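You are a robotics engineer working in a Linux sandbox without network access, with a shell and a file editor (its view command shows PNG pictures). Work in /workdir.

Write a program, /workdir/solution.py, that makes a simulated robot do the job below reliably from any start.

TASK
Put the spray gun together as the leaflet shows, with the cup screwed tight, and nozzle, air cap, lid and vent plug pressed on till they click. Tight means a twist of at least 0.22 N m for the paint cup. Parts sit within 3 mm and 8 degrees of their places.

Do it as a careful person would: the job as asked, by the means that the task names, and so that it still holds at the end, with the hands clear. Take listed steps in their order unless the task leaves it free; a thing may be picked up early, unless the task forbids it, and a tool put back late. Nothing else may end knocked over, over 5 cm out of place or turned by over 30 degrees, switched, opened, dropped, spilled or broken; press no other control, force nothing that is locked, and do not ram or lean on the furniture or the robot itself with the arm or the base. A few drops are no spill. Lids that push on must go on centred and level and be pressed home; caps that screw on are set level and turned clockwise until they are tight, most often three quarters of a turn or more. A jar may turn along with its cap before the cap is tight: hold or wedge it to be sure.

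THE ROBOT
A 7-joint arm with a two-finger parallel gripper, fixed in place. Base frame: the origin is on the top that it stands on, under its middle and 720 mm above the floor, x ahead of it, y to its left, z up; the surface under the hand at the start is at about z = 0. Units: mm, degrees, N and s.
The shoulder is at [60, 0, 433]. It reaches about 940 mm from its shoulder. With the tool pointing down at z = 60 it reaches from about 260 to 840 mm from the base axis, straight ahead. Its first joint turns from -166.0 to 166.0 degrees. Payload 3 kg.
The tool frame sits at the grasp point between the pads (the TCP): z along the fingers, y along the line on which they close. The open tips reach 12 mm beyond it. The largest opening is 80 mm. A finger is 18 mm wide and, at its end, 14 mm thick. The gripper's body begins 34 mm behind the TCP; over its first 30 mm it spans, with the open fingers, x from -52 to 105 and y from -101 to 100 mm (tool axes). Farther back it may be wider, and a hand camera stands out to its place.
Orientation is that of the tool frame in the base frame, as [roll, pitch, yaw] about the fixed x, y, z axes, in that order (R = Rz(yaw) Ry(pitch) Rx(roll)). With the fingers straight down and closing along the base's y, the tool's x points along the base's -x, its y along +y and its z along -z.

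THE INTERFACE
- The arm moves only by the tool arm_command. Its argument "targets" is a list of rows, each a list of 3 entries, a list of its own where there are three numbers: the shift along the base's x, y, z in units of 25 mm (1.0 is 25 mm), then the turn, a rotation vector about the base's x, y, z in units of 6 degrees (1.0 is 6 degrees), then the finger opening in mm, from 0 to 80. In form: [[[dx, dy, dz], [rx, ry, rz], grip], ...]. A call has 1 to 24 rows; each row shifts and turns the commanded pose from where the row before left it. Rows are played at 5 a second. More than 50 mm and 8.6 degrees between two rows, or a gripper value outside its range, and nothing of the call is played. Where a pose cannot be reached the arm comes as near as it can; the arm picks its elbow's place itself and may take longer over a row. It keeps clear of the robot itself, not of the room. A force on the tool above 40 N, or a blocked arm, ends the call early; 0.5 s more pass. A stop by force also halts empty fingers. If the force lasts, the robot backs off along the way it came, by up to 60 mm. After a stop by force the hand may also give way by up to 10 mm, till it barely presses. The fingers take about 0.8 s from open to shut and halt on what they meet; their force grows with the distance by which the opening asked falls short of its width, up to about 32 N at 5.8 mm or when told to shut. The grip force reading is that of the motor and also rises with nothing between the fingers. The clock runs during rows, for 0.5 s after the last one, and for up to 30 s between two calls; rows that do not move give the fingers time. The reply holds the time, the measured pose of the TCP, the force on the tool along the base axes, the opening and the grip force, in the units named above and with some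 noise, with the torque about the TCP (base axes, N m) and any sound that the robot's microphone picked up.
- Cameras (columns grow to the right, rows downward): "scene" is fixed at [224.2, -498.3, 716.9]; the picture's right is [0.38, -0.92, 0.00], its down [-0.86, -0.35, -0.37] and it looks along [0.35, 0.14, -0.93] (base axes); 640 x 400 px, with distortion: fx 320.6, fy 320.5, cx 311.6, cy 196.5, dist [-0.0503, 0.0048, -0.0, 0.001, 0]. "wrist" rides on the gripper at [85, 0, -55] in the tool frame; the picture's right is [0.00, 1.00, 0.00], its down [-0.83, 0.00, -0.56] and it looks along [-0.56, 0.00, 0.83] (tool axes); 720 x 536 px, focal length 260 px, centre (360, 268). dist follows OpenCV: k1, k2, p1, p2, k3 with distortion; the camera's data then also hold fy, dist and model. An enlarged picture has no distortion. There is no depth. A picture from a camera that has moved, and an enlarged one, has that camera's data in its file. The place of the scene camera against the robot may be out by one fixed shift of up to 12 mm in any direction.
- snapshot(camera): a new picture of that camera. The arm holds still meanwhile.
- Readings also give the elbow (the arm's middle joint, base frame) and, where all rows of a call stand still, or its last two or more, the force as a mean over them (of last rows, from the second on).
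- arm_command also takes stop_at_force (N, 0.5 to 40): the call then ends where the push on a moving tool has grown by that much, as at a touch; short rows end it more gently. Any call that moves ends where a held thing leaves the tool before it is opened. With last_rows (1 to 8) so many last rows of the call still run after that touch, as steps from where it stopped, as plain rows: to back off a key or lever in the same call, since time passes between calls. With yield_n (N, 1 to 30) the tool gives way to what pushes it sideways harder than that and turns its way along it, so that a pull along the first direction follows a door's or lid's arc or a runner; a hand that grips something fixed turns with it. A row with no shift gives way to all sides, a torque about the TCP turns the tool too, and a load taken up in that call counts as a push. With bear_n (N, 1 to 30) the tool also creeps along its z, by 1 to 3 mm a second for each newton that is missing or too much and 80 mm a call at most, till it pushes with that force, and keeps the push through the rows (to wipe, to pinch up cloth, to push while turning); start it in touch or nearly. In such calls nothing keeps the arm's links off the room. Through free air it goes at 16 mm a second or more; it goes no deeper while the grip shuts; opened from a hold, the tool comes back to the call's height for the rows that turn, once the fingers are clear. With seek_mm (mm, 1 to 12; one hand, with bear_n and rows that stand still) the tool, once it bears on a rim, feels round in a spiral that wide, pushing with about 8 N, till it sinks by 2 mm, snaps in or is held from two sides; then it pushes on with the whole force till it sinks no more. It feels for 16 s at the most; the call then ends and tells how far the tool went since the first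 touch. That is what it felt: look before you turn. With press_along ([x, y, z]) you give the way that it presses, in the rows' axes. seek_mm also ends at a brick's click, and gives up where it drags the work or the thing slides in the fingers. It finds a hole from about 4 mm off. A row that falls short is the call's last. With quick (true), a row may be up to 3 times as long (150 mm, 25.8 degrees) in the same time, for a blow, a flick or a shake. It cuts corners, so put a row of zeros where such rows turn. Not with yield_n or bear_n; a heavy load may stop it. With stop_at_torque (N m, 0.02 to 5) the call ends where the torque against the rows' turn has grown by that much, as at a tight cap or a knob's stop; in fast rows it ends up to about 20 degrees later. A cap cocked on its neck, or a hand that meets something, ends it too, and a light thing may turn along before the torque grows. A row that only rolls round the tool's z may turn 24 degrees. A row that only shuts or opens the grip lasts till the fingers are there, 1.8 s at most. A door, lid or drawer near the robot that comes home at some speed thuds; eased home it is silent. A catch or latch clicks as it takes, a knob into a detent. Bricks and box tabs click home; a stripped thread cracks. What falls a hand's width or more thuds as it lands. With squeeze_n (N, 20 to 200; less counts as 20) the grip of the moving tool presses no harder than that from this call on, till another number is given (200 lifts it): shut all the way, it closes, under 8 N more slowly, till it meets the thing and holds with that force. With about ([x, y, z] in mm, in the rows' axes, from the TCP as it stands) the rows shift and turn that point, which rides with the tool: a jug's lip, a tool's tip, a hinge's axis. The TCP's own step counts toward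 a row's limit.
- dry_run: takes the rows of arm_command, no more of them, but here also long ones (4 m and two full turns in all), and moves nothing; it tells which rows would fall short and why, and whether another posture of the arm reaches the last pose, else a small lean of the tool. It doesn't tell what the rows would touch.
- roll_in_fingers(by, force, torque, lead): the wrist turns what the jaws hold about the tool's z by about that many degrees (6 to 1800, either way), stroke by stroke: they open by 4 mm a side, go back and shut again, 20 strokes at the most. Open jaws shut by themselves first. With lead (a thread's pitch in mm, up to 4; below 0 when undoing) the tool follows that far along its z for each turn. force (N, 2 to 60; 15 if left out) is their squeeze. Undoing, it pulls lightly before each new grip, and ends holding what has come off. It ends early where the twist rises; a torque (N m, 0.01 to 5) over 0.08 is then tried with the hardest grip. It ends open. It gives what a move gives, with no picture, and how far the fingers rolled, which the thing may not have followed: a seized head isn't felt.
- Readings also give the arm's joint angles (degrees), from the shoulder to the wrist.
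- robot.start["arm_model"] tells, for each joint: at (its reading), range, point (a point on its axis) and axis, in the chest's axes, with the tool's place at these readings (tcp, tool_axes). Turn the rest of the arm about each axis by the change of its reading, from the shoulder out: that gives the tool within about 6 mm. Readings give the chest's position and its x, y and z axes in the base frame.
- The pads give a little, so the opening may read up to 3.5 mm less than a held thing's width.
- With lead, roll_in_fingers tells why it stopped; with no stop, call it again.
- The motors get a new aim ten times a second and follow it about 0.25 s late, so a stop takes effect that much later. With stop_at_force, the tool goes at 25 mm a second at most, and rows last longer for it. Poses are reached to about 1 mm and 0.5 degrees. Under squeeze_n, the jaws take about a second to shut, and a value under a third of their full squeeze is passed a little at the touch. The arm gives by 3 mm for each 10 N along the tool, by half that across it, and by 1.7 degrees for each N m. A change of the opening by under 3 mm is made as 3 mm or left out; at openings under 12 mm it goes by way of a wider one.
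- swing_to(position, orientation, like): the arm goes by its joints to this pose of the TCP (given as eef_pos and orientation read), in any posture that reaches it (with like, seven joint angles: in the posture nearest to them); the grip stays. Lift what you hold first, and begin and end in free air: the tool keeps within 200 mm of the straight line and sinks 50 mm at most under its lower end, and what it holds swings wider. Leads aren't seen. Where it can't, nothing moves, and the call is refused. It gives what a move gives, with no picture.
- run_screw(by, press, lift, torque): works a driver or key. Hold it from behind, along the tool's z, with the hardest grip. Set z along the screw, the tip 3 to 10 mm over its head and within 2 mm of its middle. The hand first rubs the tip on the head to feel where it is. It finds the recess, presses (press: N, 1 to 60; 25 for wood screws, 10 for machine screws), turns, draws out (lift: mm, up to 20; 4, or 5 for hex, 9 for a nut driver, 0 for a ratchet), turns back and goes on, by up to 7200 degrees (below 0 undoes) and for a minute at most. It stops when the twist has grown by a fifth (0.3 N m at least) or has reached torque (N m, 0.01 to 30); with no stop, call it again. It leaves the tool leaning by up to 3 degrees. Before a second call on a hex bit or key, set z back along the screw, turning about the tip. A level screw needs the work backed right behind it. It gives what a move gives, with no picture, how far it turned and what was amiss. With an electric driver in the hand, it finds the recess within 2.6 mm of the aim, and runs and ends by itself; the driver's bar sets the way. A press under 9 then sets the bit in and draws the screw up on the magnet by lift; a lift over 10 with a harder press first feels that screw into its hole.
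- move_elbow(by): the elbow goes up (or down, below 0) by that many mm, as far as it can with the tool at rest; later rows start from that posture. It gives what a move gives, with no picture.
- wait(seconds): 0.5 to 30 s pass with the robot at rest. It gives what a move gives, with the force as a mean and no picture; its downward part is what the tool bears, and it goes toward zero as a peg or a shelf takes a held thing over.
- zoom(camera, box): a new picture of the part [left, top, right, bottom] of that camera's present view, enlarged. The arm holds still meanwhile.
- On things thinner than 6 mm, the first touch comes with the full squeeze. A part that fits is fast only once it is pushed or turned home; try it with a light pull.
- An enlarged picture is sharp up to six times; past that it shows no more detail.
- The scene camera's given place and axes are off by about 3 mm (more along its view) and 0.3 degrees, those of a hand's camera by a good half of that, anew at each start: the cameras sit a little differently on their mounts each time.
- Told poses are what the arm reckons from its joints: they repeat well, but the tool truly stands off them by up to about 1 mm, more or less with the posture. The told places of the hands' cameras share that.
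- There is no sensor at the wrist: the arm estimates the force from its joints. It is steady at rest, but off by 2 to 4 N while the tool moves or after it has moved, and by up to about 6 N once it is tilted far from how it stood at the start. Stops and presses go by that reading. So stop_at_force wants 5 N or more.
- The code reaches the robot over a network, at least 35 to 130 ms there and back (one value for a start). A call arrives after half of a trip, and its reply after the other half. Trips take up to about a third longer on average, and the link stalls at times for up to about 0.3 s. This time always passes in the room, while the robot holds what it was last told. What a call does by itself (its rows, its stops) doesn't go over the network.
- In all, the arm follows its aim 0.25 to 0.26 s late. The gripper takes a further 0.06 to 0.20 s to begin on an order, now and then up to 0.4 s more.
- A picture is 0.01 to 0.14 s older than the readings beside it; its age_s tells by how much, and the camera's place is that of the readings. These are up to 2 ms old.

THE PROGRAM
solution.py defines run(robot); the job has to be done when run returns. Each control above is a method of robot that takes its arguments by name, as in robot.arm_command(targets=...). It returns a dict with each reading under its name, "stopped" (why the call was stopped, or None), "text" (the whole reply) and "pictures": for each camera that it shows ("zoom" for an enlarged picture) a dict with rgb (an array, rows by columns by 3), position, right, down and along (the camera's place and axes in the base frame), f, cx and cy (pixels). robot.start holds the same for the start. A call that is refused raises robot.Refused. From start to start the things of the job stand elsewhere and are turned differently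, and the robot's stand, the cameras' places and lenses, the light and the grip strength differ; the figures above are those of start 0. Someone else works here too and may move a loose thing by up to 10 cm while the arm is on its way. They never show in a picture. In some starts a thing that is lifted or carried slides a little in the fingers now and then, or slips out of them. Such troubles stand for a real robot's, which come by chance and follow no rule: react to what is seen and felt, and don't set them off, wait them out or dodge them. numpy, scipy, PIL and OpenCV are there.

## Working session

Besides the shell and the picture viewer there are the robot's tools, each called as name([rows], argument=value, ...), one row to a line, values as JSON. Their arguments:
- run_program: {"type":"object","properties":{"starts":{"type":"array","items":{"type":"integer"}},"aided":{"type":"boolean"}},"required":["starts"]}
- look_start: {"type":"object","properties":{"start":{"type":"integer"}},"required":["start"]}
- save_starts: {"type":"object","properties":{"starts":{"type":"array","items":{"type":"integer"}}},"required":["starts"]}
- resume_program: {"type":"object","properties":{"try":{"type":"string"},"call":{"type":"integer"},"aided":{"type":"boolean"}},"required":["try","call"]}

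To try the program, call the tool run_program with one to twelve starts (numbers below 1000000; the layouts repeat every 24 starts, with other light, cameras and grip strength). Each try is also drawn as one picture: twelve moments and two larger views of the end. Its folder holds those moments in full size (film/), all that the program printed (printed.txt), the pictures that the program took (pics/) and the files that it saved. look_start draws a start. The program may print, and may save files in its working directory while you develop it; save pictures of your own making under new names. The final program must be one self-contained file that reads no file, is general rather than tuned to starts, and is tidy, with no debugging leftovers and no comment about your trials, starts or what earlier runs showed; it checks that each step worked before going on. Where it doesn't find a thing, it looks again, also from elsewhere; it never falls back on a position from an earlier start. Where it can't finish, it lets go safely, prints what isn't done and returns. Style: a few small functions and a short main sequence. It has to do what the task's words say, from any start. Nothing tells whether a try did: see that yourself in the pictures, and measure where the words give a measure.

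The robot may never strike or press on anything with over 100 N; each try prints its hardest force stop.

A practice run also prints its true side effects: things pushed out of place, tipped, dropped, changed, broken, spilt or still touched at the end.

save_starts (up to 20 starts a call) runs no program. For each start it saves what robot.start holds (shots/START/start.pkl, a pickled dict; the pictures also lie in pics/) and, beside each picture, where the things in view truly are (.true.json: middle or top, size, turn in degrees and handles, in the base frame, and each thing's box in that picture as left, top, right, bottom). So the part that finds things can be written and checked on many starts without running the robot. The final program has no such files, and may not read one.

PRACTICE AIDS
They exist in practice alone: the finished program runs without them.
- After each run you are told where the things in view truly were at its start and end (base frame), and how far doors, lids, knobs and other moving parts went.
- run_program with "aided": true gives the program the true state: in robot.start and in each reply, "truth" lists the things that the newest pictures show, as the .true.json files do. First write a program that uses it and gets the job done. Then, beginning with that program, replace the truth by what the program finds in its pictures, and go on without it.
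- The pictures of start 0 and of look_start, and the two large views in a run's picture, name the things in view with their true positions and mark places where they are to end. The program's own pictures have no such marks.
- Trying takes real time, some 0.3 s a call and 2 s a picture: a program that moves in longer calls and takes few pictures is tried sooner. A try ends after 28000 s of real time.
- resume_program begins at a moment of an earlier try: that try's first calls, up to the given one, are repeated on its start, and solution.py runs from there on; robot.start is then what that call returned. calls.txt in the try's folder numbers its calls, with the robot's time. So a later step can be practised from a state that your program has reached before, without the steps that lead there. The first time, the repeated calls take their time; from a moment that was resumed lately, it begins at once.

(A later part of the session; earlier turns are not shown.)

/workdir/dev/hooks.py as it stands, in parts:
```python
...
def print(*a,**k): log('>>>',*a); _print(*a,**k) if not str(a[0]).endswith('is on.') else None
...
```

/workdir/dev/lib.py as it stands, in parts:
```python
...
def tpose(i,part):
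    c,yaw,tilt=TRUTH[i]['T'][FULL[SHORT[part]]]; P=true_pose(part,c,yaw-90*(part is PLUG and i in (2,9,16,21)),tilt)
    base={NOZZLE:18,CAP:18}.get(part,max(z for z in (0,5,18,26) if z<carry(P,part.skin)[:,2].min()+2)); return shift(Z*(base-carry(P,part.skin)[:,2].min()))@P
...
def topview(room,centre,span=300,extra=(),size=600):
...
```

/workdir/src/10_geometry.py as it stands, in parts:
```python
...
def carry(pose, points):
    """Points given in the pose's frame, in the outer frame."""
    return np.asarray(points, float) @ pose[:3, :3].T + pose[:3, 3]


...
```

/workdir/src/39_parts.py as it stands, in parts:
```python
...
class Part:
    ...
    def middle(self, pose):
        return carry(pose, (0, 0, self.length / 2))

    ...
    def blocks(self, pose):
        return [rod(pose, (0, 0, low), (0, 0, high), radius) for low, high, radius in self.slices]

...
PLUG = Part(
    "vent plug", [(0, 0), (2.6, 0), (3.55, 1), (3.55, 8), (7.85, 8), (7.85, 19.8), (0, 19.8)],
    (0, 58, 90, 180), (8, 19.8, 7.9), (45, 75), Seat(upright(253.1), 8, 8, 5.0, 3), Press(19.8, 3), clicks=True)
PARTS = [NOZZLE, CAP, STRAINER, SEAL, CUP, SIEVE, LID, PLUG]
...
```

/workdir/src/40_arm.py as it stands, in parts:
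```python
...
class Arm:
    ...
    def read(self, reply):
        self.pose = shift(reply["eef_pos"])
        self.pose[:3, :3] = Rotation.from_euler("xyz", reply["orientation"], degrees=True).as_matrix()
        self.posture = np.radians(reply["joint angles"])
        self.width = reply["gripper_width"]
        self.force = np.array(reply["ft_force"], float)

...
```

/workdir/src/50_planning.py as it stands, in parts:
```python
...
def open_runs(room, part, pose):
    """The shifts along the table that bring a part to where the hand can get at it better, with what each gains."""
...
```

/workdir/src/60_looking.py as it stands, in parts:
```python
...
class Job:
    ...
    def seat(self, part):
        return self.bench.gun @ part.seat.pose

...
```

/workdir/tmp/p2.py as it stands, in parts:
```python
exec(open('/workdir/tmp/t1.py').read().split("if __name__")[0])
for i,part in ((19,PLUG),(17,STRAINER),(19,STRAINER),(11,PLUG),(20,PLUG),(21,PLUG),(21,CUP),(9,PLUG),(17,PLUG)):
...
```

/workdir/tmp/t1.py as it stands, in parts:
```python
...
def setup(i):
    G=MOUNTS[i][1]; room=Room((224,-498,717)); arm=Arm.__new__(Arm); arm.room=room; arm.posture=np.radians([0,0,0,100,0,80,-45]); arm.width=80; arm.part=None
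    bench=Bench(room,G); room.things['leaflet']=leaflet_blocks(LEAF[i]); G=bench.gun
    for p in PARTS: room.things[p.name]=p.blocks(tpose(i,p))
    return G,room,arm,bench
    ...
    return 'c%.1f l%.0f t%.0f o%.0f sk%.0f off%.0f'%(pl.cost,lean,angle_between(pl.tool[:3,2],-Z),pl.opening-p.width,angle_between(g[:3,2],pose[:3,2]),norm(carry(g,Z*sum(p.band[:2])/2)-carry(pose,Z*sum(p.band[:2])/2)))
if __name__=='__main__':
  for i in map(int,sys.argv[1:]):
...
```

```bash
cd /workdir; cat src/45_finding.py src/60_looking.py
```

```text
# ---------------------------------------------------------------- finding things in pictures

# The shades of each thing. A shade obeys rules that weigh (redness, blueness, lightness, 1) against the table.
COLOURS = {
    "gun": [[(-3, 3, 0, -2.2), (0, 6, 0, -2.2)]],
    "leaflet": [[(0, 16, -2.5, -1.2), (0, 0, 4, 3.6)]],
    "nozzle": [[(0, -8, 1.8, -3.0), (-16, -8, 0, -0.2), (7, 1.8, 0, 1.0)]],
    "air cap": [[(4, 2, 0, -3.2)]],
    "strainer": [[(0, -6, 0, -2.4), (-9, -3, 0, -0.6), (6, 0, 0, 1.2)]],
    "seal": [[(-8, 0, 0, -1.6), (3.3, -10, 0, 0.6)]],
    "cup": [[(0, 18, -3.5, -1.3), (0, 0, 3, 2.7), (6, 0, 0, 2.0)]],
    "sieve": [[(10, 5, 0, -1.6), (-4, 0, 0, 6.0)], [(0, -12, 3.5, -2.8), (12, 2.5, 0, -0.8)]],
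    "lid": [[(0, 9, -2, -1.6), (0, 0, -4, -2.2), (5, 0, 0, 1.7), (-5, 0, 0, 2.2)]],
    "vent plug": [[(-8, 0, 0, -2.0), (-3.3, 10, 0, -0.4), (0, -8, 0, 3.6)]]}
Sighting = namedtuple("Sighting", "score pose share", defaults=[0.0])


def coloured(picture, part, shape, pose):
    """The share of a part's visible surface that has its colour in the picture."""
    points = shape.lathes[0].surface(part.radius / 6)
    points = carry(pose, points[shape.in_sight(points, local(pose, picture.eye))])
    columns, rows = picture.project(points[picture.shows(points)]).astype(int).T
    return (picture.likeness(COLOURS[part.name])[rows, columns] > 0).sum() / max(len(rows), 1)


def overlap(picture, part, pose, covers):
    """How well the area that a part fills at a pose agrees with the patch of its colour, from 0 to 1."""
    distance = norm(part.middle(pose) - picture.eye)
    shrink = max(1.0, picture.f * part.size / 20 / distance)
    seen = picture.likeness(COLOURS[part.name], shrink) > 0
    pixels = picture.project(carry(pose, part.cloud))
    columns, rows = np.minimum((pixels[picture.holds(pixels)] + 0.5) / shrink, np.array(seen.shape[::-1]) - 1).astype(int).T
    inside = np.zeros(seen.shape, np.uint8)
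    inside[rows, columns] = 1
    inside = cv2.morphologyEx(inside, cv2.MORPH_CLOSE, np.ones((3, 3), np.uint8))
    rows, columns = np.nonzero(cv2.dilate(inside, np.ones((13, 13), np.uint8)))
    rays = picture.rays((np.column_stack([columns, rows]) + 0.5) * shrink - 0.5)
    free = ~picture.hidden(picture.eye + distance * rays, covers)
    inside, seen = inside[rows, columns][free] > 0, seen[rows, columns][free]
    return (inside & seen).sum() / max((inside | seen).sum(), 1)


def sighting(picture, part, guess, slack, reach, covers, doubt=0.0, **options):
    """A part fitted to a picture from a guess, scored by its edges and its colour, less the doubt about the guess."""
    pose, share = fit(part.shape, guess, [picture], slack, reach, covers, **options)
    return Sighting(share + 0.5 * overlap(picture, part, pose, covers) - doubt, pose, share)


def best(sightings):
    return max(sightings, key=lambda seen: seen.score)


def match_outline(likeness, pixels):
    """Slide the area that the pixels fill over a likeness map; gives the best agreement and the shift to it."""
    rim, slide = 3, 12
    corner = pixels.min(0).round().astype(int) - rim
    spots = pixels.round().astype(int) - corner
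    inside = np.zeros(spots.max(0)[::-1] + rim + 1, np.uint8)
    inside[spots[:, 1], spots[:, 0]] = 1
    inside = cv2.morphologyEx(inside, cv2.MORPH_CLOSE, np.ones((2, 2), np.uint8), anchor=(0, 0))
    around = cv2.dilate(inside, np.ones((2 * rim - 1, 2 * rim - 1), np.uint8)) - inside
    template = (0.55 * inside / inside.sum() - 0.45 * around / around.sum()).astype(np.float32)
    move = np.array([[1, 0, slide - corner[0]], [0, 1, slide - corner[1]]], float)
    window = cv2.warpAffine(likeness, move, np.array(inside.shape[::-1]) + 2 * slide)
    _, score, _, where = cv2.minMaxLoc(cv2.matchTemplate(window, template, cv2.TM_CCORR))
    return score, np.array(where) - slide


def colour_matches(picture, name, cloud, size, poses, height_at, free, shrink):
    """Lay a thing in the given poses over the patches of its colour; for each patch, its best sightings.

    cloud is its coloured surface, size its rough radius; height_at gives the height of what it would rest on.
    """
    likeness = picture.likeness(COLOURS[name], shrink)
    likeness *= cv2.resize(free.astype(np.float32), likeness.shape[::-1], interpolation=cv2.INTER_AREA)
    patches = cv2.GaussianBlur(np.maximum(likeness, 0), (0, 0), 6)
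    rows, columns = np.nonzero((patches == cv2.dilate(patches, np.ones((15, 15)))) & (patches > 0.07))
    found = []
    for k in np.argsort(-patches[rows, columns])[:7]:
        patch, matches = (np.array([columns[k], rows[k]]) + 0.5) * shrink - 0.5, []
        for pose in poses:
            points = carry(pose, cloud)
            middle = points.mean(0)
            offset = picture.at_height(patch, height_at(patch, middle[2]) + middle[2]) - middle
            if not 3 < picture.f * size / norm(offset + middle - picture.eye) / shrink < 40:
                break
            score, slid = match_outline(likeness, (picture.project(points + offset) + 0.5) / shrink - 0.5)
            pixel = patch + slid * shrink
            offset = picture.at_height(pixel, height_at(pixel, middle[2]) + middle[2]) - middle
            matches.append(Sighting(score, shift(offset) @ pose))
        found.append(sorted(matches, key=lambda match: -match.score))
    return sorted((matches for matches in found if matches), key=lambda matches: -matches[0].score)


def pixel_grid(picture, step=4):
    columns, rows = np.meshgrid(*(np.arange(step / 2, size, step) for size in picture.rgb.shape[1::-1]))
    return np.dstack([columns, rows])


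def gun_sightings(picture):
    """The places and headings at which the gun may stand in a picture, the likeliest first."""
    handle = carry(shift((-56, 0, 120)) @ spin(Y, 14), grid(np.arange(-13, 14, 2), (-10, 0, 10), np.arange(-90, 0, 2)))
    cloud = np.vstack([lathe.surface(2.0) for lathe in GUN.lathes] + [handle])
    cloud = cloud[(cloud[:, 0] > -78) & (cloud[:, 0] < 38) & (cloud[:, 2] < 147)]
    pixels = pixel_grid(picture)
    free = picture.rays(pixels)[..., 2] < -0.25
    shrink = max(1.0, picture.f / norm(picture.at_height(np.array(picture.rgb.shape[1::-1]) / 2, 110) - picture.eye) / 0.5)
    poses = [spin(Z, angle) for angle in range(0, 360, 10)]
    return colour_matches(picture, "gun", cloud, 30, poses, lambda pixel, height: 0.0, free, shrink)


def alike(one, other):
    return (abs(one[2, 2] - other[2, 2]) < 0.01 and angle_between(one[:3, 0], other[:3, 0]) < 40)


def confirmed(matches, shape, picture, slack, reach, covers=()):
    """The sighting that does best when its colour match is joined by a fit of its edges."""
    tried = []
    for match in matches:
        if match.score > matches[0].score - 0.15 and len(tried) < 9 and not any(alike(match.pose, other.pose) for other in tried):
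            tried.append(match)
    fitted = [(match.score, *fit(shape, match.pose, [picture], slack, reach, covers)) for match in tried]
    return best(Sighting((score + 2 * share) / 3, pose, share) for score, pose, share in fitted)


def with_horns(picture, pose):
    """The pose of the air cap, rolled about its axis to where the picture shows its horns; None if it doesn't."""
    def agreement(roll):
        _, offsets, strengths, scales = edge_evidence(picture, HORNS, pose @ spin(Z, roll), 1.0, ())
        near = np.exp(-0.5 * (offsets / np.hypot(0.35, 0.6 / scales)[:, None]) ** 2)
        return (strengths * near).max(1).sum() / max(len(scales), 80)

    rough = max(range(-90, 90, 5), key=agreement)
    roll = max(range(rough - 4, rough + 5), key=agreement)
    return pose @ spin(Z, roll) if agreement(roll) > 0.4 else None


def part_sightings(picture, part, bench, covers):
    """The poses in which a part may lie on the bench in a picture, the likeliest first."""
    pixels = pixel_grid(picture)
    points = picture.at_height(pixels, 35.0).reshape(-1, 3)
    free = (bench.on_table(points) & ~picture.hidden(points, covers)).reshape(pixels.shape[:2])
    if not free.any():
        return []
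    shrink = max(1.0, picture.f * part.size / np.median(norm(points[free.ravel()] - picture.eye)) / 11)
    poses = [spin(Z, angle) @ part.lying(tilt) for tilt in part.tilts for angle in range(0, 360 if tilt % 180 else 1, 15)]

    def height_at(pixel, middle):
        return next(z for z in (26, 18, 5, 0) if bench.height_under(picture.at_height(pixel, z + middle)) >= z)

    found = colour_matches(picture, part.name, part.cloud[::2], part.size, poses, height_at, free, shrink)
    found = [confirmed(matches, part.shape, picture, (3, 3, 0.5, 2, 2, 8), 0.3 * part.size, covers)
             for matches in found[:3] if matches[0].score > 0.3]
    return sorted(found, key=lambda seen: -seen.score)


LEAFLET_SLOPE = spin(X, -27)


def find_leaflet(picture, gun):
    """The pose of the middle of the leaflet's foot, from its white edges against the table, and how well they match."""
    pixels = pixel_grid(picture)
    free = ~picture.hidden(picture.at_height(pixels, 0.0).reshape(-1, 3)).reshape(pixels.shape[:2])
    likeness = picture.likeness(COLOURS["leaflet"]) * cv2.resize(free.astype(np.float32), picture.rgb.shape[1::-1])
    edge = np.vstack([grid(np.linspace(-200, 200, 24), [0], [4]), grid([-210, 210], [0], np.linspace(15, 150, 8))])
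    inward = np.where(edge[:, 2:] < 5, Z, -np.sign(edge[:, :1]) * X)
    points = carry(LEAFLET_SLOPE, np.array([edge + 6 * inward, edge - 7 * inward]))
    spots = grid(np.arange(-200, 201, 6), np.arange(60, 330, 4), [0])
    found = []
    for angle in range(-24, 25, 2):
        placed = carry(gun, spots[:, None, None] + carry(spin(Z, angle), points))
        pixels = picture.project(placed).reshape(len(spots), -1, 2).astype(np.float32)
        inside, outside = np.split(cv2.remap(likeness, pixels, None, cv2.INTER_LINEAR), 2, axis=1)
        scores = (inside - outside).mean(1) / 2
        found.append(Sighting(scores.max(), gun @ shift(spots[scores.argmax()]) @ spin(Z, angle)))
    return best(found)


# ---------------------------------------------------------------- looking at the work

GOOD_FIT = 0.5
SLIP_TURNS = (0, -15, 15, -35, 35)


class Job:
    """The arm, and what is known of the work: the poses of the loose parts and of those on the gun."""

    def __init__(self, robot):
        self.room = Room(robot.start["pictures"]["scene"]["position"])
        self.arm = Arm(robot, self.room)
        self.bench = None
        self.loose, self.mounted = {}, {}

    def seat(self, part):
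        return self.bench.gun @ part.seat.pose

    def forget(self, part):
        for known in (self.loose, self.mounted):
            known.pop(part, None)
        self.room.things.pop(part.name, None)

    def note(self, part, pose, known):
        self.forget(part)
        known[part] = pose
        self.room.things[part.name] = part.blocks(pose)

    def covers(self, *without):
        """The blocks that can hide things on the table."""
        return self.room.blocks(["table", "fixtures", "wall", *(part.name for part in [*self.loose, *without])])

    def assembly(self, without):
        """The lathes of the gun and of the parts on it, in the gun's frame."""
        return GUN.lathes + [lathe.at(inverse(self.bench.gun) @ pose) for part, pose in self.mounted.items()
                             if part is not without for lathe in part.shape.lathes]


def go_to_view(arm, points, distance, covers=(), weights=None, tilt=0.0, axis=Z):
    """Bring the hand camera to where it sees the points from about that tilt off the axis, with little in the way."""
    target, options = (points.min(0) + points.max(0)) / 2, []
    for slant, side in [(0, 0)] + [(slant, side) for slant in (15, 30, 45, 60) for side in range(0, 360, 30)]:
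        look = carry(spin(heading(side), slant), -Z)
        hidden = np.average(shadowed(target - look * distance, points, covers), weights=weights)
        cost = abs(angle_between(-look, axis) - tilt) / (15 if tilt < 45 else 5) + 12 * hidden
        options += [(cost, [tool_for_view(target, look, heading(up), distance)]) for up in range(0, 360, 30)]
    gaps = arm.room.tool_gap(np.array([poses[0] for _, poses in options]), arm.balls())
    arm.go_to_best([option for option, gap in zip(options, gaps) if gap > 12])


def calibrate_camera(arm):
    """Find how the hand camera really sits on the tool, from the finger pads."""
    for _ in range(3):
        mount, share = mount_from_pads(arm.picture(carry(arm.pose, grid([-9, 9], [-56, 56], [-8, 12]))))
        if share > 0.6:
            arm.mount = mount
            return
        arm.line(arm.pose @ spin(Z, 25))


def find_gun(arm):
    """The rough pose of the gun: glimpsed from afar, and confirmed from above."""
    pictures = [Picture(shot) for shot in arm.robot.start["pictures"].values()]
    for bearing in (0, 50, -50, 100, -100, 0):
        glimpses = sorted((matches[0] for picture in pictures for matches in gun_sightings(picture)), key=lambda seen: -seen.score)
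        for glimpse in [seen for seen in glimpses if seen.score > 0.15 and norm(seen.pose[:3, 3]) < 950][:3]:
            around = glimpse.pose[:3, 3] + grid([-130, 130], [-130, 130], [110])
            go_to_view(arm, around, 330)
            picture = arm.picture(around)
            found = [confirmed(matches, GUN, picture, (5, 5, 0.5, 0.05, 0.05, 6), 7) for matches in gun_sightings(picture)[:3]]
            if found and max(seen.share for seen in found) > 0.45:
                return max(found, key=lambda seen: seen.share).pose
        go_to_view(arm, 480 * heading(bearing)[None], 560)
        pictures = [arm.picture(), Picture(arm.call("snapshot", camera="scene")["pictures"]["scene"])]
    raise Trouble("the gun was not found")


def measure_gun(job):
    """Measure the gun closely, from three sides of one place above it."""
    arm, gun, pictures = job.arm, job.bench.gun, []
    above = frame(carry(gun, 215 * Z), -Z, gun[:3, 0])
    options = [(abs(start) % 90 / 45, [above @ spin(Z, start + turn) for turn in range(-90, 91, 30)]) for start in range(0, 360, 45)]
    options = [option for option in options if job.room.tool_gap(np.array(option[1]), arm.balls()).min() > 10]
    for pose in options[arm.go_to_best(options)][1][::3]:
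        arm.move(pose, turn=20)
        pictures.append(arm.picture(carry(gun, grid([-100, 50], [-18, 18], [110, 162]))))
    gun, share = fit(GUN, gun, pictures, (3, 3, 2, 0.05, 0.05, 2), 4)
    if share < 0.45:
        raise Trouble("the gun could not be measured")
    job.bench = Bench(job.room, gun)


def measure_leaflet(job):
    """Take the colour of the table, and find the leaflet, which stands somewhere behind the gun."""
    arm, gun = job.arm, job.bench.gun
    job.room.things["leaflet"] = [box(gun @ shift((0, 90, 0)) @ spin(X, -27), (-330, 0, 0), (330, 200, 305))]
    table = carry(gun, grid(np.arange(-450, 450, 15), np.arange(-280, 120, 15), [0]))
    for tilt in (0, 25, 40):
        go_to_view(arm, carry(gun, grid([-250, 0, 250], [-100, 200], [0])), 520, tilt=tilt)
        picture = arm.picture()
        columns, rows = picture.project(table[picture.shows(table, STAND)]).astype(int).T
        arm.table_colour = picture.table_colour = np.median(picture.rgb[rows, columns], 0)
        leaflet = find_leaflet(picture, gun)
        if leaflet.score > 0.3:
            job.room.things["leaflet"] = leaflet_blocks(leaflet.pose)
            return


def is_another(job, part, pose, eye):
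    """Whether what looks like this part at a pose is one of the other parts that are known to lie there."""
    sight = unit(part.middle(pose) - eye)
    return any(norm(np.cross(sight, other.middle(there) - eye)) < 0.8 * max(other.size, part.size)
               for other, there in job.loose.items() if other is not part)


def identify(job, picture, parts):
    """Note those of the parts that a picture shows; what looks like two of them goes to the better match."""
    found = [(seen, part) for part in parts for seen in part_sightings(picture, part, job.bench, job.covers())]
    for seen, part in sorted(found, key=lambda pair: -pair[0].score):
        if seen.score > 0.42 and part not in job.loose and not is_another(job, part, seen.pose, picture.eye):
            seen = seen if seen.score > 0.64 else look_closely(job, part, seen.pose)
            if seen:
                job.note(part, seen.pose, job.loose)


def look_closely(job, part, pose):
    """Look for a part round a pose, from near by and from more than one side if need be."""
    for tilt in (10, 40):
        go_to_view(job.arm, carry(pose, part.skin), 200, job.covers(part), tilt=tilt)
        seen = best_sighting(job, part, job.arm.picture(part.corners(pose, 25)))
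        if seen.score > 0.56:
            return seen
    return None


def best_sighting(job, part, picture):
    found = part_sightings(picture, part, job.bench, job.covers(part))
    return best([seen for seen in found if not is_another(job, part, seen.pose, picture.eye)] + [Sighting(0.0, BASE)])


def survey(job, parts):
    """Look over the table, the likeliest stretches first, till the parts are found."""
    plan = grid(np.arange(-630, 661, 30), np.arange(-370, 421, 30), [12])
    spots = carry(job.bench.gun, plan)
    worth = np.where((np.abs(plan[:, 0]) < 470) & (plan[:, 1] > -290) & (plan[:, 1] < 200), 1.0, 0.1)
    if len(parts) == 1:
        worth += 8 * (norm((spots - job.arm.pose[:3, 3])[:, :2]) < 150)
    worth *= ~shadowed(carry(job.bench.gun, (0, -100, 500)), spots, job.room.things["leaflet"] + STAND[1:])
    nearby = norm(spots[:, None] - spots) < 230
    for _ in range(16):
        missing = [part for part in parts if part not in job.loose]
        if not missing:
            return
        near = nearby[np.argmax(nearby @ worth)]
        try:
            go_to_view(job.arm, spots[near], 440, job.covers(), worth[near] ** 2)
            picture = job.arm.picture(spots[near])
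            worth[picture.shows(spots, job.covers())] *= 0.1
            identify(job, picture, missing)
        except Trouble as trouble:
            print("A view was left out:", trouble)
        worth[near] *= 0.7


def grounded(part, pose, height, eye):
    """The pose, moved along the line of sight till the part's lowest point is at that height."""
    sight = part.middle(pose) - eye
    return shift(sight / sight[2] * (height - carry(pose, part.skin)[:, 2].min())) @ pose


def leaning_too(picture, part, pose, covers):
    """The best fit near a pose, which may also be that the part leans on something."""
    middle, height = part.middle(pose), carry(pose, part.skin)[:, 2].min()
    found = [sighting(picture, part, pose, (2, 2, 0.3, 1, 1, 4), 3.5, covers)]
    for tilt, side in grid((12, 26), range(0, 360, 45)):
        guess = grounded(part, shift(middle) @ spin(heading(side), tilt) @ shift(-middle) @ pose, height, picture.eye)
        seen = sighting(picture, part, guess, (2, 2, 0.5, 6, 6, 6), 3.5, covers, doubt=0.08)
        found.append(seen._replace(pose=grounded(part, seen.pose, height, picture.eye)))
    return best(found)


def look_before_taking(job, part):
    """Bring the pose of a loose part up to date, with the hand right over it."""
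    pose = job.loose[part]
    for margin in (8, 45):
        picture = job.arm.picture(part.corners(pose, margin))
        seen, afresh = leaning_too(picture, part, pose, job.covers(part)), best_sighting(job, part, picture)
        if afresh.score > 0.4:
            afresh = leaning_too(picture, part, afresh.pose, job.covers(part))
            seen = afresh if afresh.score > seen.score + 0.04 else seen
        if seen.share > 0.55:
            rolled = with_horns(picture, seen.pose) if part is CAP else None
            job.note(part, seen.pose if rolled is None else rolled, job.loose)
            return
    job.forget(part)
    raise Trouble("it is no longer where it was")


def slipped(arm, turn, slide):
    """The pose of the part in the hand if it has turned between the pads, and slid along and across its axis."""
    low, high, _ = arm.part.band
    pivot = carry(arm.held, Z * np.clip(local(arm.held, PAD_MIDDLE)[2], low + 2, high - 2))
    along = arm.held[:3, 2]
    return arm.pose @ shift(pivot + slide @ np.array([along, np.cross(Y, along)])) @ spin(Y, turn) @ shift(-pivot) @ arm.held


def look_in_hand(job):
    """Measure how the part sits in the fingers; tells whether it could be made out."""
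    arm, part = job.arm, job.arm.part
    pose = arm.pose @ arm.held
    picture = arm.picture(part.corners(pose, 6))
    options = dict(covers=job.room.things["gun"], size_doubt=0.1 / part.radius, axes=arm.pose)
    seen = sighting(picture, part, pose, (1, 0.5, 1, 1, 6, 1), 2.5, **options)
    doubt = 0.06 if seen.share > GOOD_FIT and norm(part.middle(seen.pose) - part.middle(pose)) < 1.5 else -0.03
    guesses = [slipped(arm, turn, slide) for turn in SLIP_TURNS for slide in ((0, 0), (5, 0), (-5, 0), (0, 5), (0, -5))]
    seen = best([seen] + [sighting(picture, part, guess, (3, 1, 3, 3, 10, 3), 3.5, doubt=doubt, **options)
                          for guess in guesses + [seen.pose]])
    if seen.share > 0.4:
        rolled = with_horns(picture, seen.pose) if part is CAP else None
        arm.held = inverse(arm.pose) @ (seen.pose if rolled is None else rolled)
    return seen.share > 0.4


def look_at_seat(job, part):
    """The seat of a part as the hand camera sees it from where it is, and the picture that shows it."""
    arm, gun, seat = job.arm, job.bench.gun, job.seat(part)
    picture = arm.picture(carry(seat, grid([-30, 30], [-30, 30], [-30, part.length + 10])))
    covers = part.blocks(arm.pose @ arm.held if arm.part else job.mounted.get(part, seat))
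    aside = 0.3 + angle_between(arm.pose[:3, 2], -Z) / 120
    shape = Shape(job.assembly(part), blocks=GUN.blocks)
    seen, share = fit(shape, gun, [picture], (aside, aside, 0.8, 0.03, 0.03, 0.1), 2.2, covers)
    return (seen @ part.seat.pose if share > 0.3 else seat), picture


def look_on_gun(job, part):
    """The pose of a part on the gun, relative to its seat, or None if it is not seen there."""
    arm = job.arm
    seat, picture = look_at_seat(job, part)
    expected = local(seat, (arm.pose @ arm.held)[:3, 3])[2] if arm.part else 0.0

    def fitted(guess, doubt, *arguments, **options):
        screens = [lathe.at(inverse(guess) @ seat @ inverse(part.seat.pose)) for lathe in job.assembly(part)]
        shape = Shape(part.shape.lathes, screens=screens)
        pose, share = fit(shape, guess, [picture], *arguments, **options)
        return share - doubt, pose, shape

    found = [fitted(seat @ upright(proud), 0.005 * abs(proud - expected), (0.4, 0.4, 2, 3, 3, 4), 2.2, axes=seat)
             for proud in np.arange(0, part.seat.meets + 1, 3)]
    share, pose, shape = max(found, key=itemgetter(0))
    if arm.part:
        found = [fitted(slipped(arm, turn, (slide, 0)), 0.06 + 0.01 * slide, (1, 0.7, 1, 2, 8, 2), 3, axes=arm.pose)
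                 for turn in SLIP_TURNS for slide in (0, 3, 6)]
        least = overlap(picture, part, pose, ()) - 0.02
        found = [other for other in found if other[0] > share and overlap(picture, part, other[1], ()) > least]
        share, pose, shape = max(found, key=itemgetter(0), default=(share, pose, shape))
    colour = coloured(picture, part, shape, pose)
    rolled = with_horns(picture, pose) if part is CAP else None
    if share > 0.55 and colour > 0.1 or share > 0.35 and (colour > 0.5 or arm.part):
        return inverse(seat) @ (pose if rolled is None else rolled)
    return None


def inspect(job, part):
    """Look from near by and from the side for a part on the gun, and note whether and where it is there."""
    arm, seat = job.arm, job.seat(part)
    sight = carry(arm.pose, arm.mount[:3, 3]) - part.middle(seat)
    if norm(sight) > 220 or not 35 < angle_between(sight, seat[:3, 2]) < 75 or arm.opening < 80:
        arm.grip(80)
        go_to_view(arm, part.middle(seat)[None], 170, tilt=50, axis=seat[:3, 2])
    seen = look_on_gun(job, part)
    if seen is None:
        job.forget(part)
    else:
        job.note(part, seat @ seen, job.mounted)
    return seen
```

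```bash
cd /workdir; cat dev/hooks.py dev/lib.py; sed -n 1,200p src/20_kinematics.py | sed -n '/HAND_BALLS/,$p' | head -70
```

```text
# ================= dev hooks (not in the final program)
import pickle,time,functools,sys
np.set_printoptions(precision=2,suppress=True,linewidth=200)
FULL={'nozzle':'fluid nozzle','air cap':'air cap','strainer':'paint strainer','seal':'cup seal','cup':'paint cup','sieve':'cup sieve','lid':'cup lid','vent plug':'vent plug'}
_S=dict(n=0,job=None,calls=0,fits=[],depth=0,truth={},clock=0,log=None)
_print=print
def log(*a):
    if _S['log'] is None: _S['log']=open('log.txt','w')
    _print('%4d %5.0f'%(_S['calls'],_S['clock']),' '*_S['depth'],*a,file=_S['log'],flush=True)
def print(*a,**k): log('>>>',*a); _print(*a,**k) if not str(a[0]).endswith('is on.') else None
def dif(a,b): return np.concatenate(difference(a,b))
def keep(name,p,**kw):
    d={k:v for k,v in p.__dict__.items() if k!='smooth'}; d['rgb']=cv2.imencode('.png',d['rgb'])[1]; d.update(kw); pickle.dump(d,open(name+'.pkl','wb'))
def show(name,p,items):
    im=(255*(p.rgb/255.)**0.8).astype(np.uint8).copy()
    for k,(shape,pose) in enumerate(items):
        P,T=shape.edges(local(pose,p.eye)); P=carry(pose,P); ok=~p.hidden(P)
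        for (x,y) in p.project(P[ok]):
            if abs(x)<5000 and abs(y)<5000: cv2.circle(im,(int(x*16),int(y*16)),20,[(255,0,255),(0,255,0),(0,255,255)][k%3],-1,cv2.LINE_AA,4)
    _S['n']+=1; n='v%03d_%s'%(_S['n'],name.replace(' ','')); cv2.imwrite(n+'.jpg',im[:,:,::-1])
    j=_S['job']; keep(n,p,items=[pose for _,pose in items],gun=j.bench.gun if j.bench else None,mounted={q.name:v for q,v in j.mounted.items()},loose={q.name:v for q,v in j.loose.items()},leaflet=j.room.things.get('leaflet') and [tuple(b) for b in j.room.things['leaflet']]); return n
_SKIP=('stops so far','mean force',"joints allow a turn about the tool's z of",'clock','eef_pos','orientation','ft_force','wrist_torque','gripper_width','grasp_force','joint angles','elbow','chest position','chest axes','truth')
def _call(self,control,_f=Arm.call,**kw):
    try: r=_f(self,control,**kw)
    except Trouble as e:
        log('REFUSED',np.degrees(self.posture),self.pose[:3,3],{k:np.array(v) for k,v in kw.items() if k!='targets'}); raise
    finally: _S['calls']+=1
    if control=='swing_to': log('   swing',np.array(kw['like']).round(),'got',(np.degrees(self.posture)-kw['like']).round())
    _S['clock']=r.get('clock',_S['clock'])
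    for t in r.get('truth',[]) or []: _S['truth'][t['name']]=t
    extra=[l[:160] for l in r.get('text','').splitlines() if l.split(':')[0] not in _SKIP and not l.startswith('stopped')] if control not in('zoom','snapshot') else []
    opts={k:v for k,v in kw.items() if k not in('targets','press_along','position','like','orientation','box','camera')}
    if control!='arm_command' and control not in('zoom','snapshot','swing_to') or extra or r.get('stopped') or 'bear_n' in kw:
        j=_S['job']; G=j.bench.gun if j and j.bench else BASE
        log('  .',control,opts,'at',local(G,self.pose[:3,3]),'F',self.force@G[:3,:3],'w',self.width,r.get('stopped') or '',extra)
    return r
Arm.call=_call
def _pic(self,points=None,_f=Arm.picture):
    _S['pic']=p=_f(self,points); return p
Arm.picture=_pic
def _init(self,robot,_f=Job.__init__): _f(self,robot); _S['job']=self
Job.__init__=_init
def _fit(shape,guess,*a,_f=fit,**k):
    r=_f(shape,guess,*a,**k); _S['fits'].append((shape,guess,*r)); return r
fit=_fit
def coloured(*a,_f=coloured):
    _S['col']=r=_f(*a); return r
def wrap(name,after=None):
    f=globals()[name]
    def g(*a,**k):
        t=time.process_time(); n=len(_S['fits']); j=_S['job']; held=j.arm.held; loose=dict(j.loose)
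        if after is None: log(name,*[x.name for x in a if isinstance(x,Part)])
        _S['depth']+=1
        try: r=f(*a,**k)
        finally: _S['depth']-=1
        if after: log(name,*after(r,a,_S['fits'][n:],dict(held=held,loose=loose)),'%.1fs'%(time.process_time()-t))
        return r
    globals()[name]=g
def _tr(part,pose):
    t=_S['truth'].get(FULL[part.name]); return ('err',part.middle(pose)-t['centre']) if t else ()
def _best(F): return max(F,key=lambda f:f[3])
def _gl(p): return local(_S['job'].bench.gun,p)
def _plans(r,a,F,o):
    pl=r[0][0]; return a[1].name,'MOVE' if r[1] else 'direct','c%.1f lean %.0f tilt %.0f open %.0f'%(pl.cost,np.degrees(np.arctan2(-pl.held[0,2],-pl.held[2,2])),angle_between(pl.tool[:3,2],-Z),pl.opening-a[1].width),'held',pl.held[:3,3],'at',_gl(a[1].middle(a[0].loose[a[1]])).round()
for n in 'take close_on lay_down put_on screw_tight get_clear survey'.split(): wrap(n)
wrap('calibrate_camera',lambda r,a,F,o:(['%.2f'%f[3] for f in F],dif(a[0].told_mount,a[0].mount)))
wrap('find_gun',lambda r,a,F,o:(r[:3,3],sorted(['%.2f'%f[3] for f in F])[::-1][:5],show('gun',_S['pic'],[(GUN,r)])))
wrap('measure_gun',lambda r,a,F,o:(dif(*F[-1][1:3]),'%.2f'%F[-1][3]))
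wrap('find_leaflet',lambda r,a,F,o:('%.2f'%r.score,_gl(r.pose[:3,3]),a[0].table_colour,show('leaflet',a[0],[])))
wrap('part_sightings',lambda r,a,F,o:(a[1].name,[('%.2f/%.2f'%(s.score,s.share),_gl(a[1].middle(s.pose)).round().tolist(),round(float(angle_between(s.pose[:3,2],Z)))) for s in r]))
wrap('identify',lambda r,a,F,o:(show('survey',a[1],[(p.shape,a[0].loose[p]) for p in a[2] if p in a[0].loose]),[p.name for p in a[2] if p not in a[0].loose]))
wrap('best_sighting',lambda r,a,F,o:(show('close'+a[1].name,a[2],[(a[1].shape,r.pose)]),))
wrap('choose_taking',_plans)
wrap('look_before_taking',lambda r,a,F,o:(dif(o['loose'][a[1]],a[0].loose[a[1]]),'%.2f %.2f'%(F[0][3],_best(F)[3]),*_tr(a[1],a[0].loose[a[1]]),show('pre'+a[1].name,_S['pic'],[(a[1].shape,a[0].loose[a[1]])])))
wrap('look_in_hand',lambda r,a,F,o:(r,dif(o['held'],a[0].arm.held),'%.2f'%F[0][3],'%.2f'%_best(F)[3] if len(F)>1 else '','w',a[0].arm.width,*_tr(a[0].arm.part,a[0].arm.pose@a[0].arm.held),show('hand'+a[0].arm.part.name,_S['pic'],[(a[0].arm.part.shape,a[0].arm.pose@a[0].arm.held)])))
wrap('look_at_seat',lambda r,a,F,o:(_gl(F[-1][2][:3,3]),'%.2f'%F[-1][3],show('seat'+a[1].name,r[1],[(F[-1][0],F[-1][2])]) if a[0].arm.part else ''))
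wrap('look_on_gun',lambda r,a,F,o:(r if r is None else r[:3,3],'%.2f'%_best(F[1:])[3],'col %.2f'%_S['col'],'HELD' if a[0].arm.part else '','tilt %.1f'%(angle_between(r[:3,2],Z) if r is not None else -1),_gl(_S['truth'][FULL[a[1].name]]['centre'])-carry(a[1].seat.pose,Z*a[1].length/2) if _S['truth'] else '',show('on'+a[1].name,_S['pic'],[(_best(F[1:])[0],_best(F[1:])[2] if r is None else F[0][2]@a[1].seat.pose@r),(F[0][0],F[0][2])])))
def _trace(self,poses,_f=Arm.trace,**k):
    if len(poses)>3 and self.part and not k and sys._getframe(1).f_code.co_name=='carry_to_best':
        e=self.room.postures_along([self.pose]+poses,self.balls(),self.posture[None])[1]; r=_f(self,poses,**k)
        log('carry',len(poses),'top %.0f'%max(p[2,3] for p in poses),np.degrees(self.posture).round(),'off',np.degrees(self.posture-e[0]).round() if len(e) else None); return r
    return _f(self,poses,**k)
Arm.trace=_trace
def _gtb(self,o,_f=Arm.go_to_best):
    if self.part: log('SWING with part')
    return _f(self,o)
Arm.go_to_best=_gtb
wrap('with_horns',lambda r,a,F,o:(None if r is None else ('by %.0f'%norm(difference(a[1],r)[1]),'level %.1f'%np.degrees(np.arcsin(r[2,0]))),))
wrap('feel_in',lambda r,a,F,o:(r,))
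wrap('press_home',lambda r,a,F,o:(r,a[0].arm.heard))
import glob,pickle,os,sys,time
for _f in sorted(glob.glob('/workdir/src/*.py'))+['/workdir/dev/truthtab.py']:
    exec(compile(open(_f).read(),_f,'exec'))
np.set_printoptions(precision=2,suppress=True,linewidth=200)
def loadpic(f):
    d=pickle.load(open(f,'rb')); p=Picture.__new__(Picture); p.__dict__.update(d)
    if p.rgb.ndim<3: p.rgb=cv2.imdecode(p.rgb,1)
    return p
def pic(i,name): return loadpic(f'/workdir/data/{i}/{name}.pkl')
def gun_true(i): return shift(TRUTH[i]['O'])@spin(Z,TRUTH[i]['a'])
FULL={'nozzle':'fluid nozzle','cap':'air cap','strainer':'paint strainer','seal':'cup seal','cup':'paint cup','sieve':'cup sieve','lid':'cup lid','plug':'vent plug'}
def sheet(ims,cols,w,out='/workdir/tmp/a.png',labels=None):
    h=int(w*536/720); L=[]
    for k,im in enumerate(ims):
        if im.ndim==2: im=np.dstack([im]*3)
        c=cv2.resize(np.ascontiguousarray(im[:,:,::-1]),(w,h),interpolation=cv2.INTER_AREA)
        cv2.putText(c,str(labels[k] if labels else k),(3,13),0,0.45,(0,0,0),3); cv2.putText(c,str(labels[k] if labels else k),(3,13),0,0.45,(0,255,255),1); L.append(c)
    while len(L)%cols: L.append(L[0]*0)
    cv2.imwrite(out,np.vstack([np.hstack(L[i:i+cols]) for i in range(0,len(L),cols)]))
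def overlay(p,items,covers=(),gamma=1.0,up=1):
    im=(255*(p.rgb/255.)**gamma).astype(np.uint8).copy()
    if up>1: im=cv2.resize(im,None,fx=up,fy=up,interpolation=cv2.INTER_CUBIC)
    for k,(shape,pose) in enumerate(items):
        P,T=shape.edges(local(pose,p.eye)); P=carry(pose,P); ok=~p.hidden(P,covers)
        for (x,y) in (p.project(P[ok])+0.5)*up-0.5:
            if abs(x)<5000 and abs(y)<5000: cv2.circle(im,(int(x*16),int(y*16)),20,[(255,0,255),(0,255,0),(0,255,255)][k%3],-1,cv2.LINE_AA,4)
    return im
if os.path.exists('/workdir/data/mounts.pkl'): MOUNTS=pickle.load(open('/workdir/data/mounts.pkl','rb'))
def cpic(i,name):
    p=pic(i,name); p.pose=p.tool@MOUNTS[i][0]; return p
def wire(p,blocks,im=None,col=(255,0,255),gamma=0.8):
    if im is None: im=(255*(p.rgb/255.)**gamma).astype(np.uint8).copy()
    for b in blocks:
        if b.round:
            a=np.linspace(0,2*np.pi,25); L=[np.column_stack([np.cos(a),np.sin(a),0*a+s])*b.half for s in(-1,1)]
        else:
            C=grid([-1,1],[-1,1],[-1,1]); L=[np.array([c,d])*b.half for c in C for d in C if (c!=d).sum()==1 and c.sum()<d.sum()]
        for l in L:
            W=carry(b.pose,l)
            if local(p.pose,W)[:,2].min()>5: cv2.polylines(im,[(p.project(W)*16).astype(np.int32)],False,col,1,cv2.LINE_AA,4)
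    return im
SHORT=dict(zip(PARTS,'nozzle cap strainer seal cup sieve lid plug'.split()))
def true_pose(part,c,yaw,tilt):
    z=Z if tilt<45 else heading(yaw+(-90 if part is NOZZLE else 180))
    P=frame(c,z,np.cross(Z,z) if tilt>=45 else X); return P@shift((0,0,-part.length/2))
def tpose(i,part):
    c,yaw,tilt=TRUTH[i]['T'][FULL[SHORT[part]]]; P=true_pose(part,c,yaw-90*(part is PLUG and i in (2,9,16,21)),tilt)
    base={NOZZLE:18,CAP:18}.get(part,max(z for z in (0,5,18,26) if z<carry(P,part.skin)[:,2].min()+2)); return shift(Z*(base-carry(P,part.skin)[:,2].min()))@P
def leaflet_true(i):
    c,yaw,_=TRUTH[i]['T']['spray gun leaflet']; return shift((c[0],c[1],0))@spin(Z,yaw)
def scatter(sets,xr,yr,size=(760,760)):
    im=np.full((size[1],size[0],3),255,np.uint8); f=lambda x,y:(((x-xr[0])/(xr[1]-xr[0])*size[0]),((yr[1]-y)/(yr[1]-yr[0])*size[1]))
    for x in np.arange(np.ceil(xr[0]*2)/2,xr[1],0.5): a=int(f(x,0)[0]); im[:,a]=220; cv2.putText(im,'%.1f'%x,(a+2,size[1]-5),0,0.4,(0,0,0))
    for y in np.arange(np.ceil(yr[0]*2)/2,yr[1],0.5): a=min(int(f(0,y)[1]),size[1]-1); im[a]=220; cv2.putText(im,'%.1f'%y,(2,a-2),0,0.4,(0,0,0))
    for (x,y,c) in sets:
        a,b=f(x,y); ok=(a>0)&(a<size[0]-2)&(b>0)&(b<size[1]-2); im[b[ok].astype(int),a[ok].astype(int)]=c[::-1]; im[b[ok].astype(int)+1,a[ok].astype(int)]=c[::-1]
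    return im
def table_colour(p,G):
    px=p.project(carry(G,grid(np.arange(-450,450,15),np.arange(-280,120,15),[0]))); px=px[p.holds(px)].astype(int); return np.median(p.rgb[px[:,1],px[:,0]],0)
_tc={}
def cpic(i,name):
    p=pic(i,name); p.pose=p.tool@MOUNTS[i][0]
    if i not in _tc: _tc[i]=table_colour(pic(i,'survey0'),MOUNTS[i][1])
    p.table_colour=_tc[i]; return p
if os.path.exists('/workdir/data/leaflets.pkl'): LEAF=pickle.load(open('/workdir/data/leaflets.pkl','rb'))
def job_from(f,posture=(0,0,0,100,0,80,-45)):
    p=loadpic(sorted(glob.glob('/workdir/runs/'+f+'*.pkl'))[0]); N={q.name:q for q in PARTS}
    job=Job.__new__(Job); job.room=Room((224,-498,717)); job.loose={}; job.mounted={}
    arm=job.arm=Arm.__new__(Arm); arm.room=job.room; arm.posture=np.radians(posture); arm.width=80; arm.part=None; arm.pose=p.tool
    job.bench=Bench(job.room,p.gun); job.room.things['leaflet']=[Block(*b) for b in p.leaflet]
    for k,v in p.loose.items(): job.note(N[k],v,job.loose)
    for k,v in p.mounted.items(): job.note(N[k],v,job.mounted)
    return job,p
def desc(p,pl,pose):
    lean=np.degrees(np.arctan2(-pl.held[0,2],-pl.held[2,2])); g=pl.tool@pl.held
    return 'c%.1f l%.0f t%.0f o%.0f sk%.0f off%.0f'%(pl.cost,lean,angle_between(pl.tool[:3,2],-Z),pl.opening-p.width,angle_between(g[:3,2],pose[:3,2]),norm(carry(g,Z*sum(p.band[:2])/2)-carry(pose,Z*sum(p.band[:2])/2)))
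def topview(room,centre,span=300,extra=(),size=600):
    im=np.full((size,size,3),255,np.uint8); f=lambda P:np.column_stack([(P[:,0]-centre[0])/span*size+size/2,size/2-(P[:,1]-centre[1])/span*size])
    for n,bl in room.things.items():
        if n in('table','wall'): continue
        for b in bl:
            a=np.linspace(0,2*np.pi,24)
            P=np.vstack([np.column_stack([np.cos(a),np.sin(a),0*a+s])*b.half for s in(-1,1)]) if b.round else grid([-1,1],[-1,1],[-1,1])*b.half
            W=carry(b.pose,P); z=W[:,2].max(); cv2.polylines(im,[cv2.convexHull(f(W).astype(np.int32))],True,(0,0,int(min(255,z*2))),1)
    for P,c in extra:
        for x,y in f(P): cv2.circle(im,(int(x),int(y)),1,c,-1)
    return im
HAND_BALLS = np.vstack([
    grid([-16, 0, 16], np.linspace(-96, 96, 15), [-39], [8]),
    grid([0], np.linspace(-80, 80, 7), [-58, -84], [27]),
    grid([-47], [-14, 0, 14], [-50], [8]), grid([-40], [-8, 8], [-58, -72], [17]),
    [(91, 0, -62, 25), (65, 0, -78, 11), (45, 0, -86, 11), (0, 0, -135, 54), (0, -55, -127, 30),
     (0, -78, -122, 24), (0, 70, -118, 16), (0, 92, -105, 16)]])
FINGER_BALLS = np.vstack([
    grid([-9, -3, 3, 9], [0, 7, 14], [12], [0]), grid([-9, 9], [0, 14], [6, 0, -7], [0]),
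    grid([-3, 3], [7], [5, -3], [6]), grid([-4, 4], [15], [-14], [7]), grid([-4, 4], [20], [-26], [8])])
LINK_MARGIN = 8.0


def twist(frames, axis, angle):
    """Rotation matrices, turned about one of their own axes."""
    i, j = (axis + 1) % 3, (axis + 2) % 3
    cos, sin = np.cos(angle)[:, None], np.sin(angle)[:, None]
    out = frames.copy()
    out[..., i] = cos * frames[..., i] + sin * frames[..., j]
    out[..., j] = cos * frames[..., j] - sin * frames[..., i]
    return out


def link_frames(postures):
    """Axes and origins of the seven links for an array of postures; the last is the tool."""
    axes, frames = [], np.tile(np.eye(3), (len(postures), 1, 1))
    for axis, angle in zip(JOINT_AXES, postures.T):
        frames = twist(frames, axis, angle)
        axes.append(frames)
    shoulder = np.tile(SHOULDER, (len(postures), 1))
    elbow = shoulder + axes[2] @ UPPER_ARM
    wrist = elbow + axes[3] @ FOREARM
    return axes, [shoulder, shoulder, shoulder, elbow, wrist, wrist, wrist + axes[5] @ WRIST_TO_TCP]


def postures_for(pose):
    """The postures that reach a tool pose, sampled over the last joint."""
    q7 = np.radians(np.arange(-205.0, 118.0, 4.0))
    sixth = twist(np.tile(pose[:3, :3], (len(q7), 1, 1)), 2, -q7)
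    reach = pose[:3, 3] - sixth @ WRIST_TO_TCP - SHOULDER
    a, b = norm(UPPER_ARM), norm(FOREARM)
    seen = np.einsum("nij,ni->nj", sixth, reach)
    with np.errstate(invalid="ignore"):
        q4 = np.radians(angle_between(UPPER_ARM, FOREARM)) + np.arccos((norm(reach) ** 2 - a * a - b * b) / (2 * a * b))
        across = UPPER_ARM[0] * np.cos(q4) - UPPER_ARM[2] * np.sin(q4) + FOREARM[0]
        along = UPPER_ARM[0] * np.sin(q4) + UPPER_ARM[2] * np.cos(q4) + FOREARM[2]
        roll = np.arcsin(-seen[:, 1] / across)
    found = []
    for q5 in (roll, np.pi - roll):
        q6 = np.arctan2(across * np.cos(q5), along) - np.arctan2(seen[:, 0], seen[:, 2])
        third = twist(twist(twist(sixth, 1, -q6), 2, -q5), 1, -q4)
        for side in (1, -1):
            q1 = np.arctan2(side * third[:, 1, 2], side * third[:, 0, 2])
            q2 = side * np.arccos(np.clip(third[:, 2, 2], -1, 1))
            q3 = np.arctan2(side * third[:, 2, 1], -side * third[:, 2, 0])
            found.append(np.column_stack([q1, q2, q3, q4, q5, q6, q7]))
    found = np.vstack(found)
    middle = JOINT_RANGE.mean(1)
    found = (found[np.isfinite(found).all(1)] - middle + np.pi) % (2 * np.pi) - np.pi + middle
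    return found[joint_room(found) > 0]


def joint_room(postures):
    """How far the nearest joint limit is, in degrees."""
    return np.degrees(np.minimum(postures - JOINT_RANGE[:, 0], JOINT_RANGE[:, 1] - postures).min(-1))


def follow(postures, pose):
    """Move the postures as little as possible to a tool pose nearby; tells which of them got there."""
    for _ in range(6):
        axes, origins = link_frames(postures)
```

```bash
cd /workdir; export OMP_NUM_THREADS=1 OPENBLAS_NUM_THREADS=1; cat > tmp/p3.py <<'E'
exec(open('/workdir/tmp/t1.py').read().split("if __name__")[0])
i,part=19,PLUG
G,room,arm,bench=setup(i); pose=tpose(i,part); arm.width=0
for q in PARTS[:PARTS.index(part)]: room.things[q.name]=q.blocks(G@q.seat.pose)
print(part.middle(pose),pose[:3,2],G[:3,0],G[:3,3])
for g,m in sorted(open_runs(room,part,pose),key=lambda r:-r[0]): print('%.1f'%g,m)
im=topview(room,part.middle(pose),400,[(carry(pose,part.skin),(0,160,0))])
cv2.imwrite('tmp/a.png',im)
E
python3 tmp/p3.py; ls data/19
```

```text
[159.   155.     7.85] [-0.48  0.87  0.  ] [ 1. -0.  0.] [499.31 247.13   0.  ]
57.0 [125.57 -33.65   0.  ]
55.6 [112.58 -65.     0.  ]
46.2 [ 91.92 -91.92   0.  ]
39.3 [130.   0.   0.]
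33.1 [ 43.3 -25.    0. ]
31.0 [ 48.3  -12.94   0.  ]
28.6 [  65.   -112.58    0.  ]
26.9 [ 35.36 -35.36   0.  ]
21.7 [50.  0.  0.]
19.9 [ 25.  -43.3   0. ]
15.2 [  7.76 -28.98   0.  ]
11.1 [ -0. -30.   0.]
7.7 [ -7.76 -28.98   0.  ]
5.5 [-40.   0.   0.]
5.0 [-15.   -25.98   0.  ]
3.4 [-21.21 -21.21   0.  ]
3.1 [-25.98 -15.     0.  ]
2.9 [-38.64 -10.35   0.  ]
calls.txt
cap0.pkl
cap1.pkl
cup0.pkl
cup1.pkl
film
film.png
fing0.pkl
fing1.pkl
fing2.pkl
gun0.pkl
gun1.pkl
gun2.pkl
lid0.pkl
lid1.pkl
nozzle0.pkl
nozzle1.pkl
pics
plug0.pkl
plug1.pkl
printed.txt
seal0.pkl
seal1.pkl
sieve0.pkl
sieve1.pkl
solution.py
strainer0.pkl
strainer1.pkl
survey0.pkl
survey00.pkl
survey01.pkl
survey1.pkl
survey10.pkl
survey11.pkl
```

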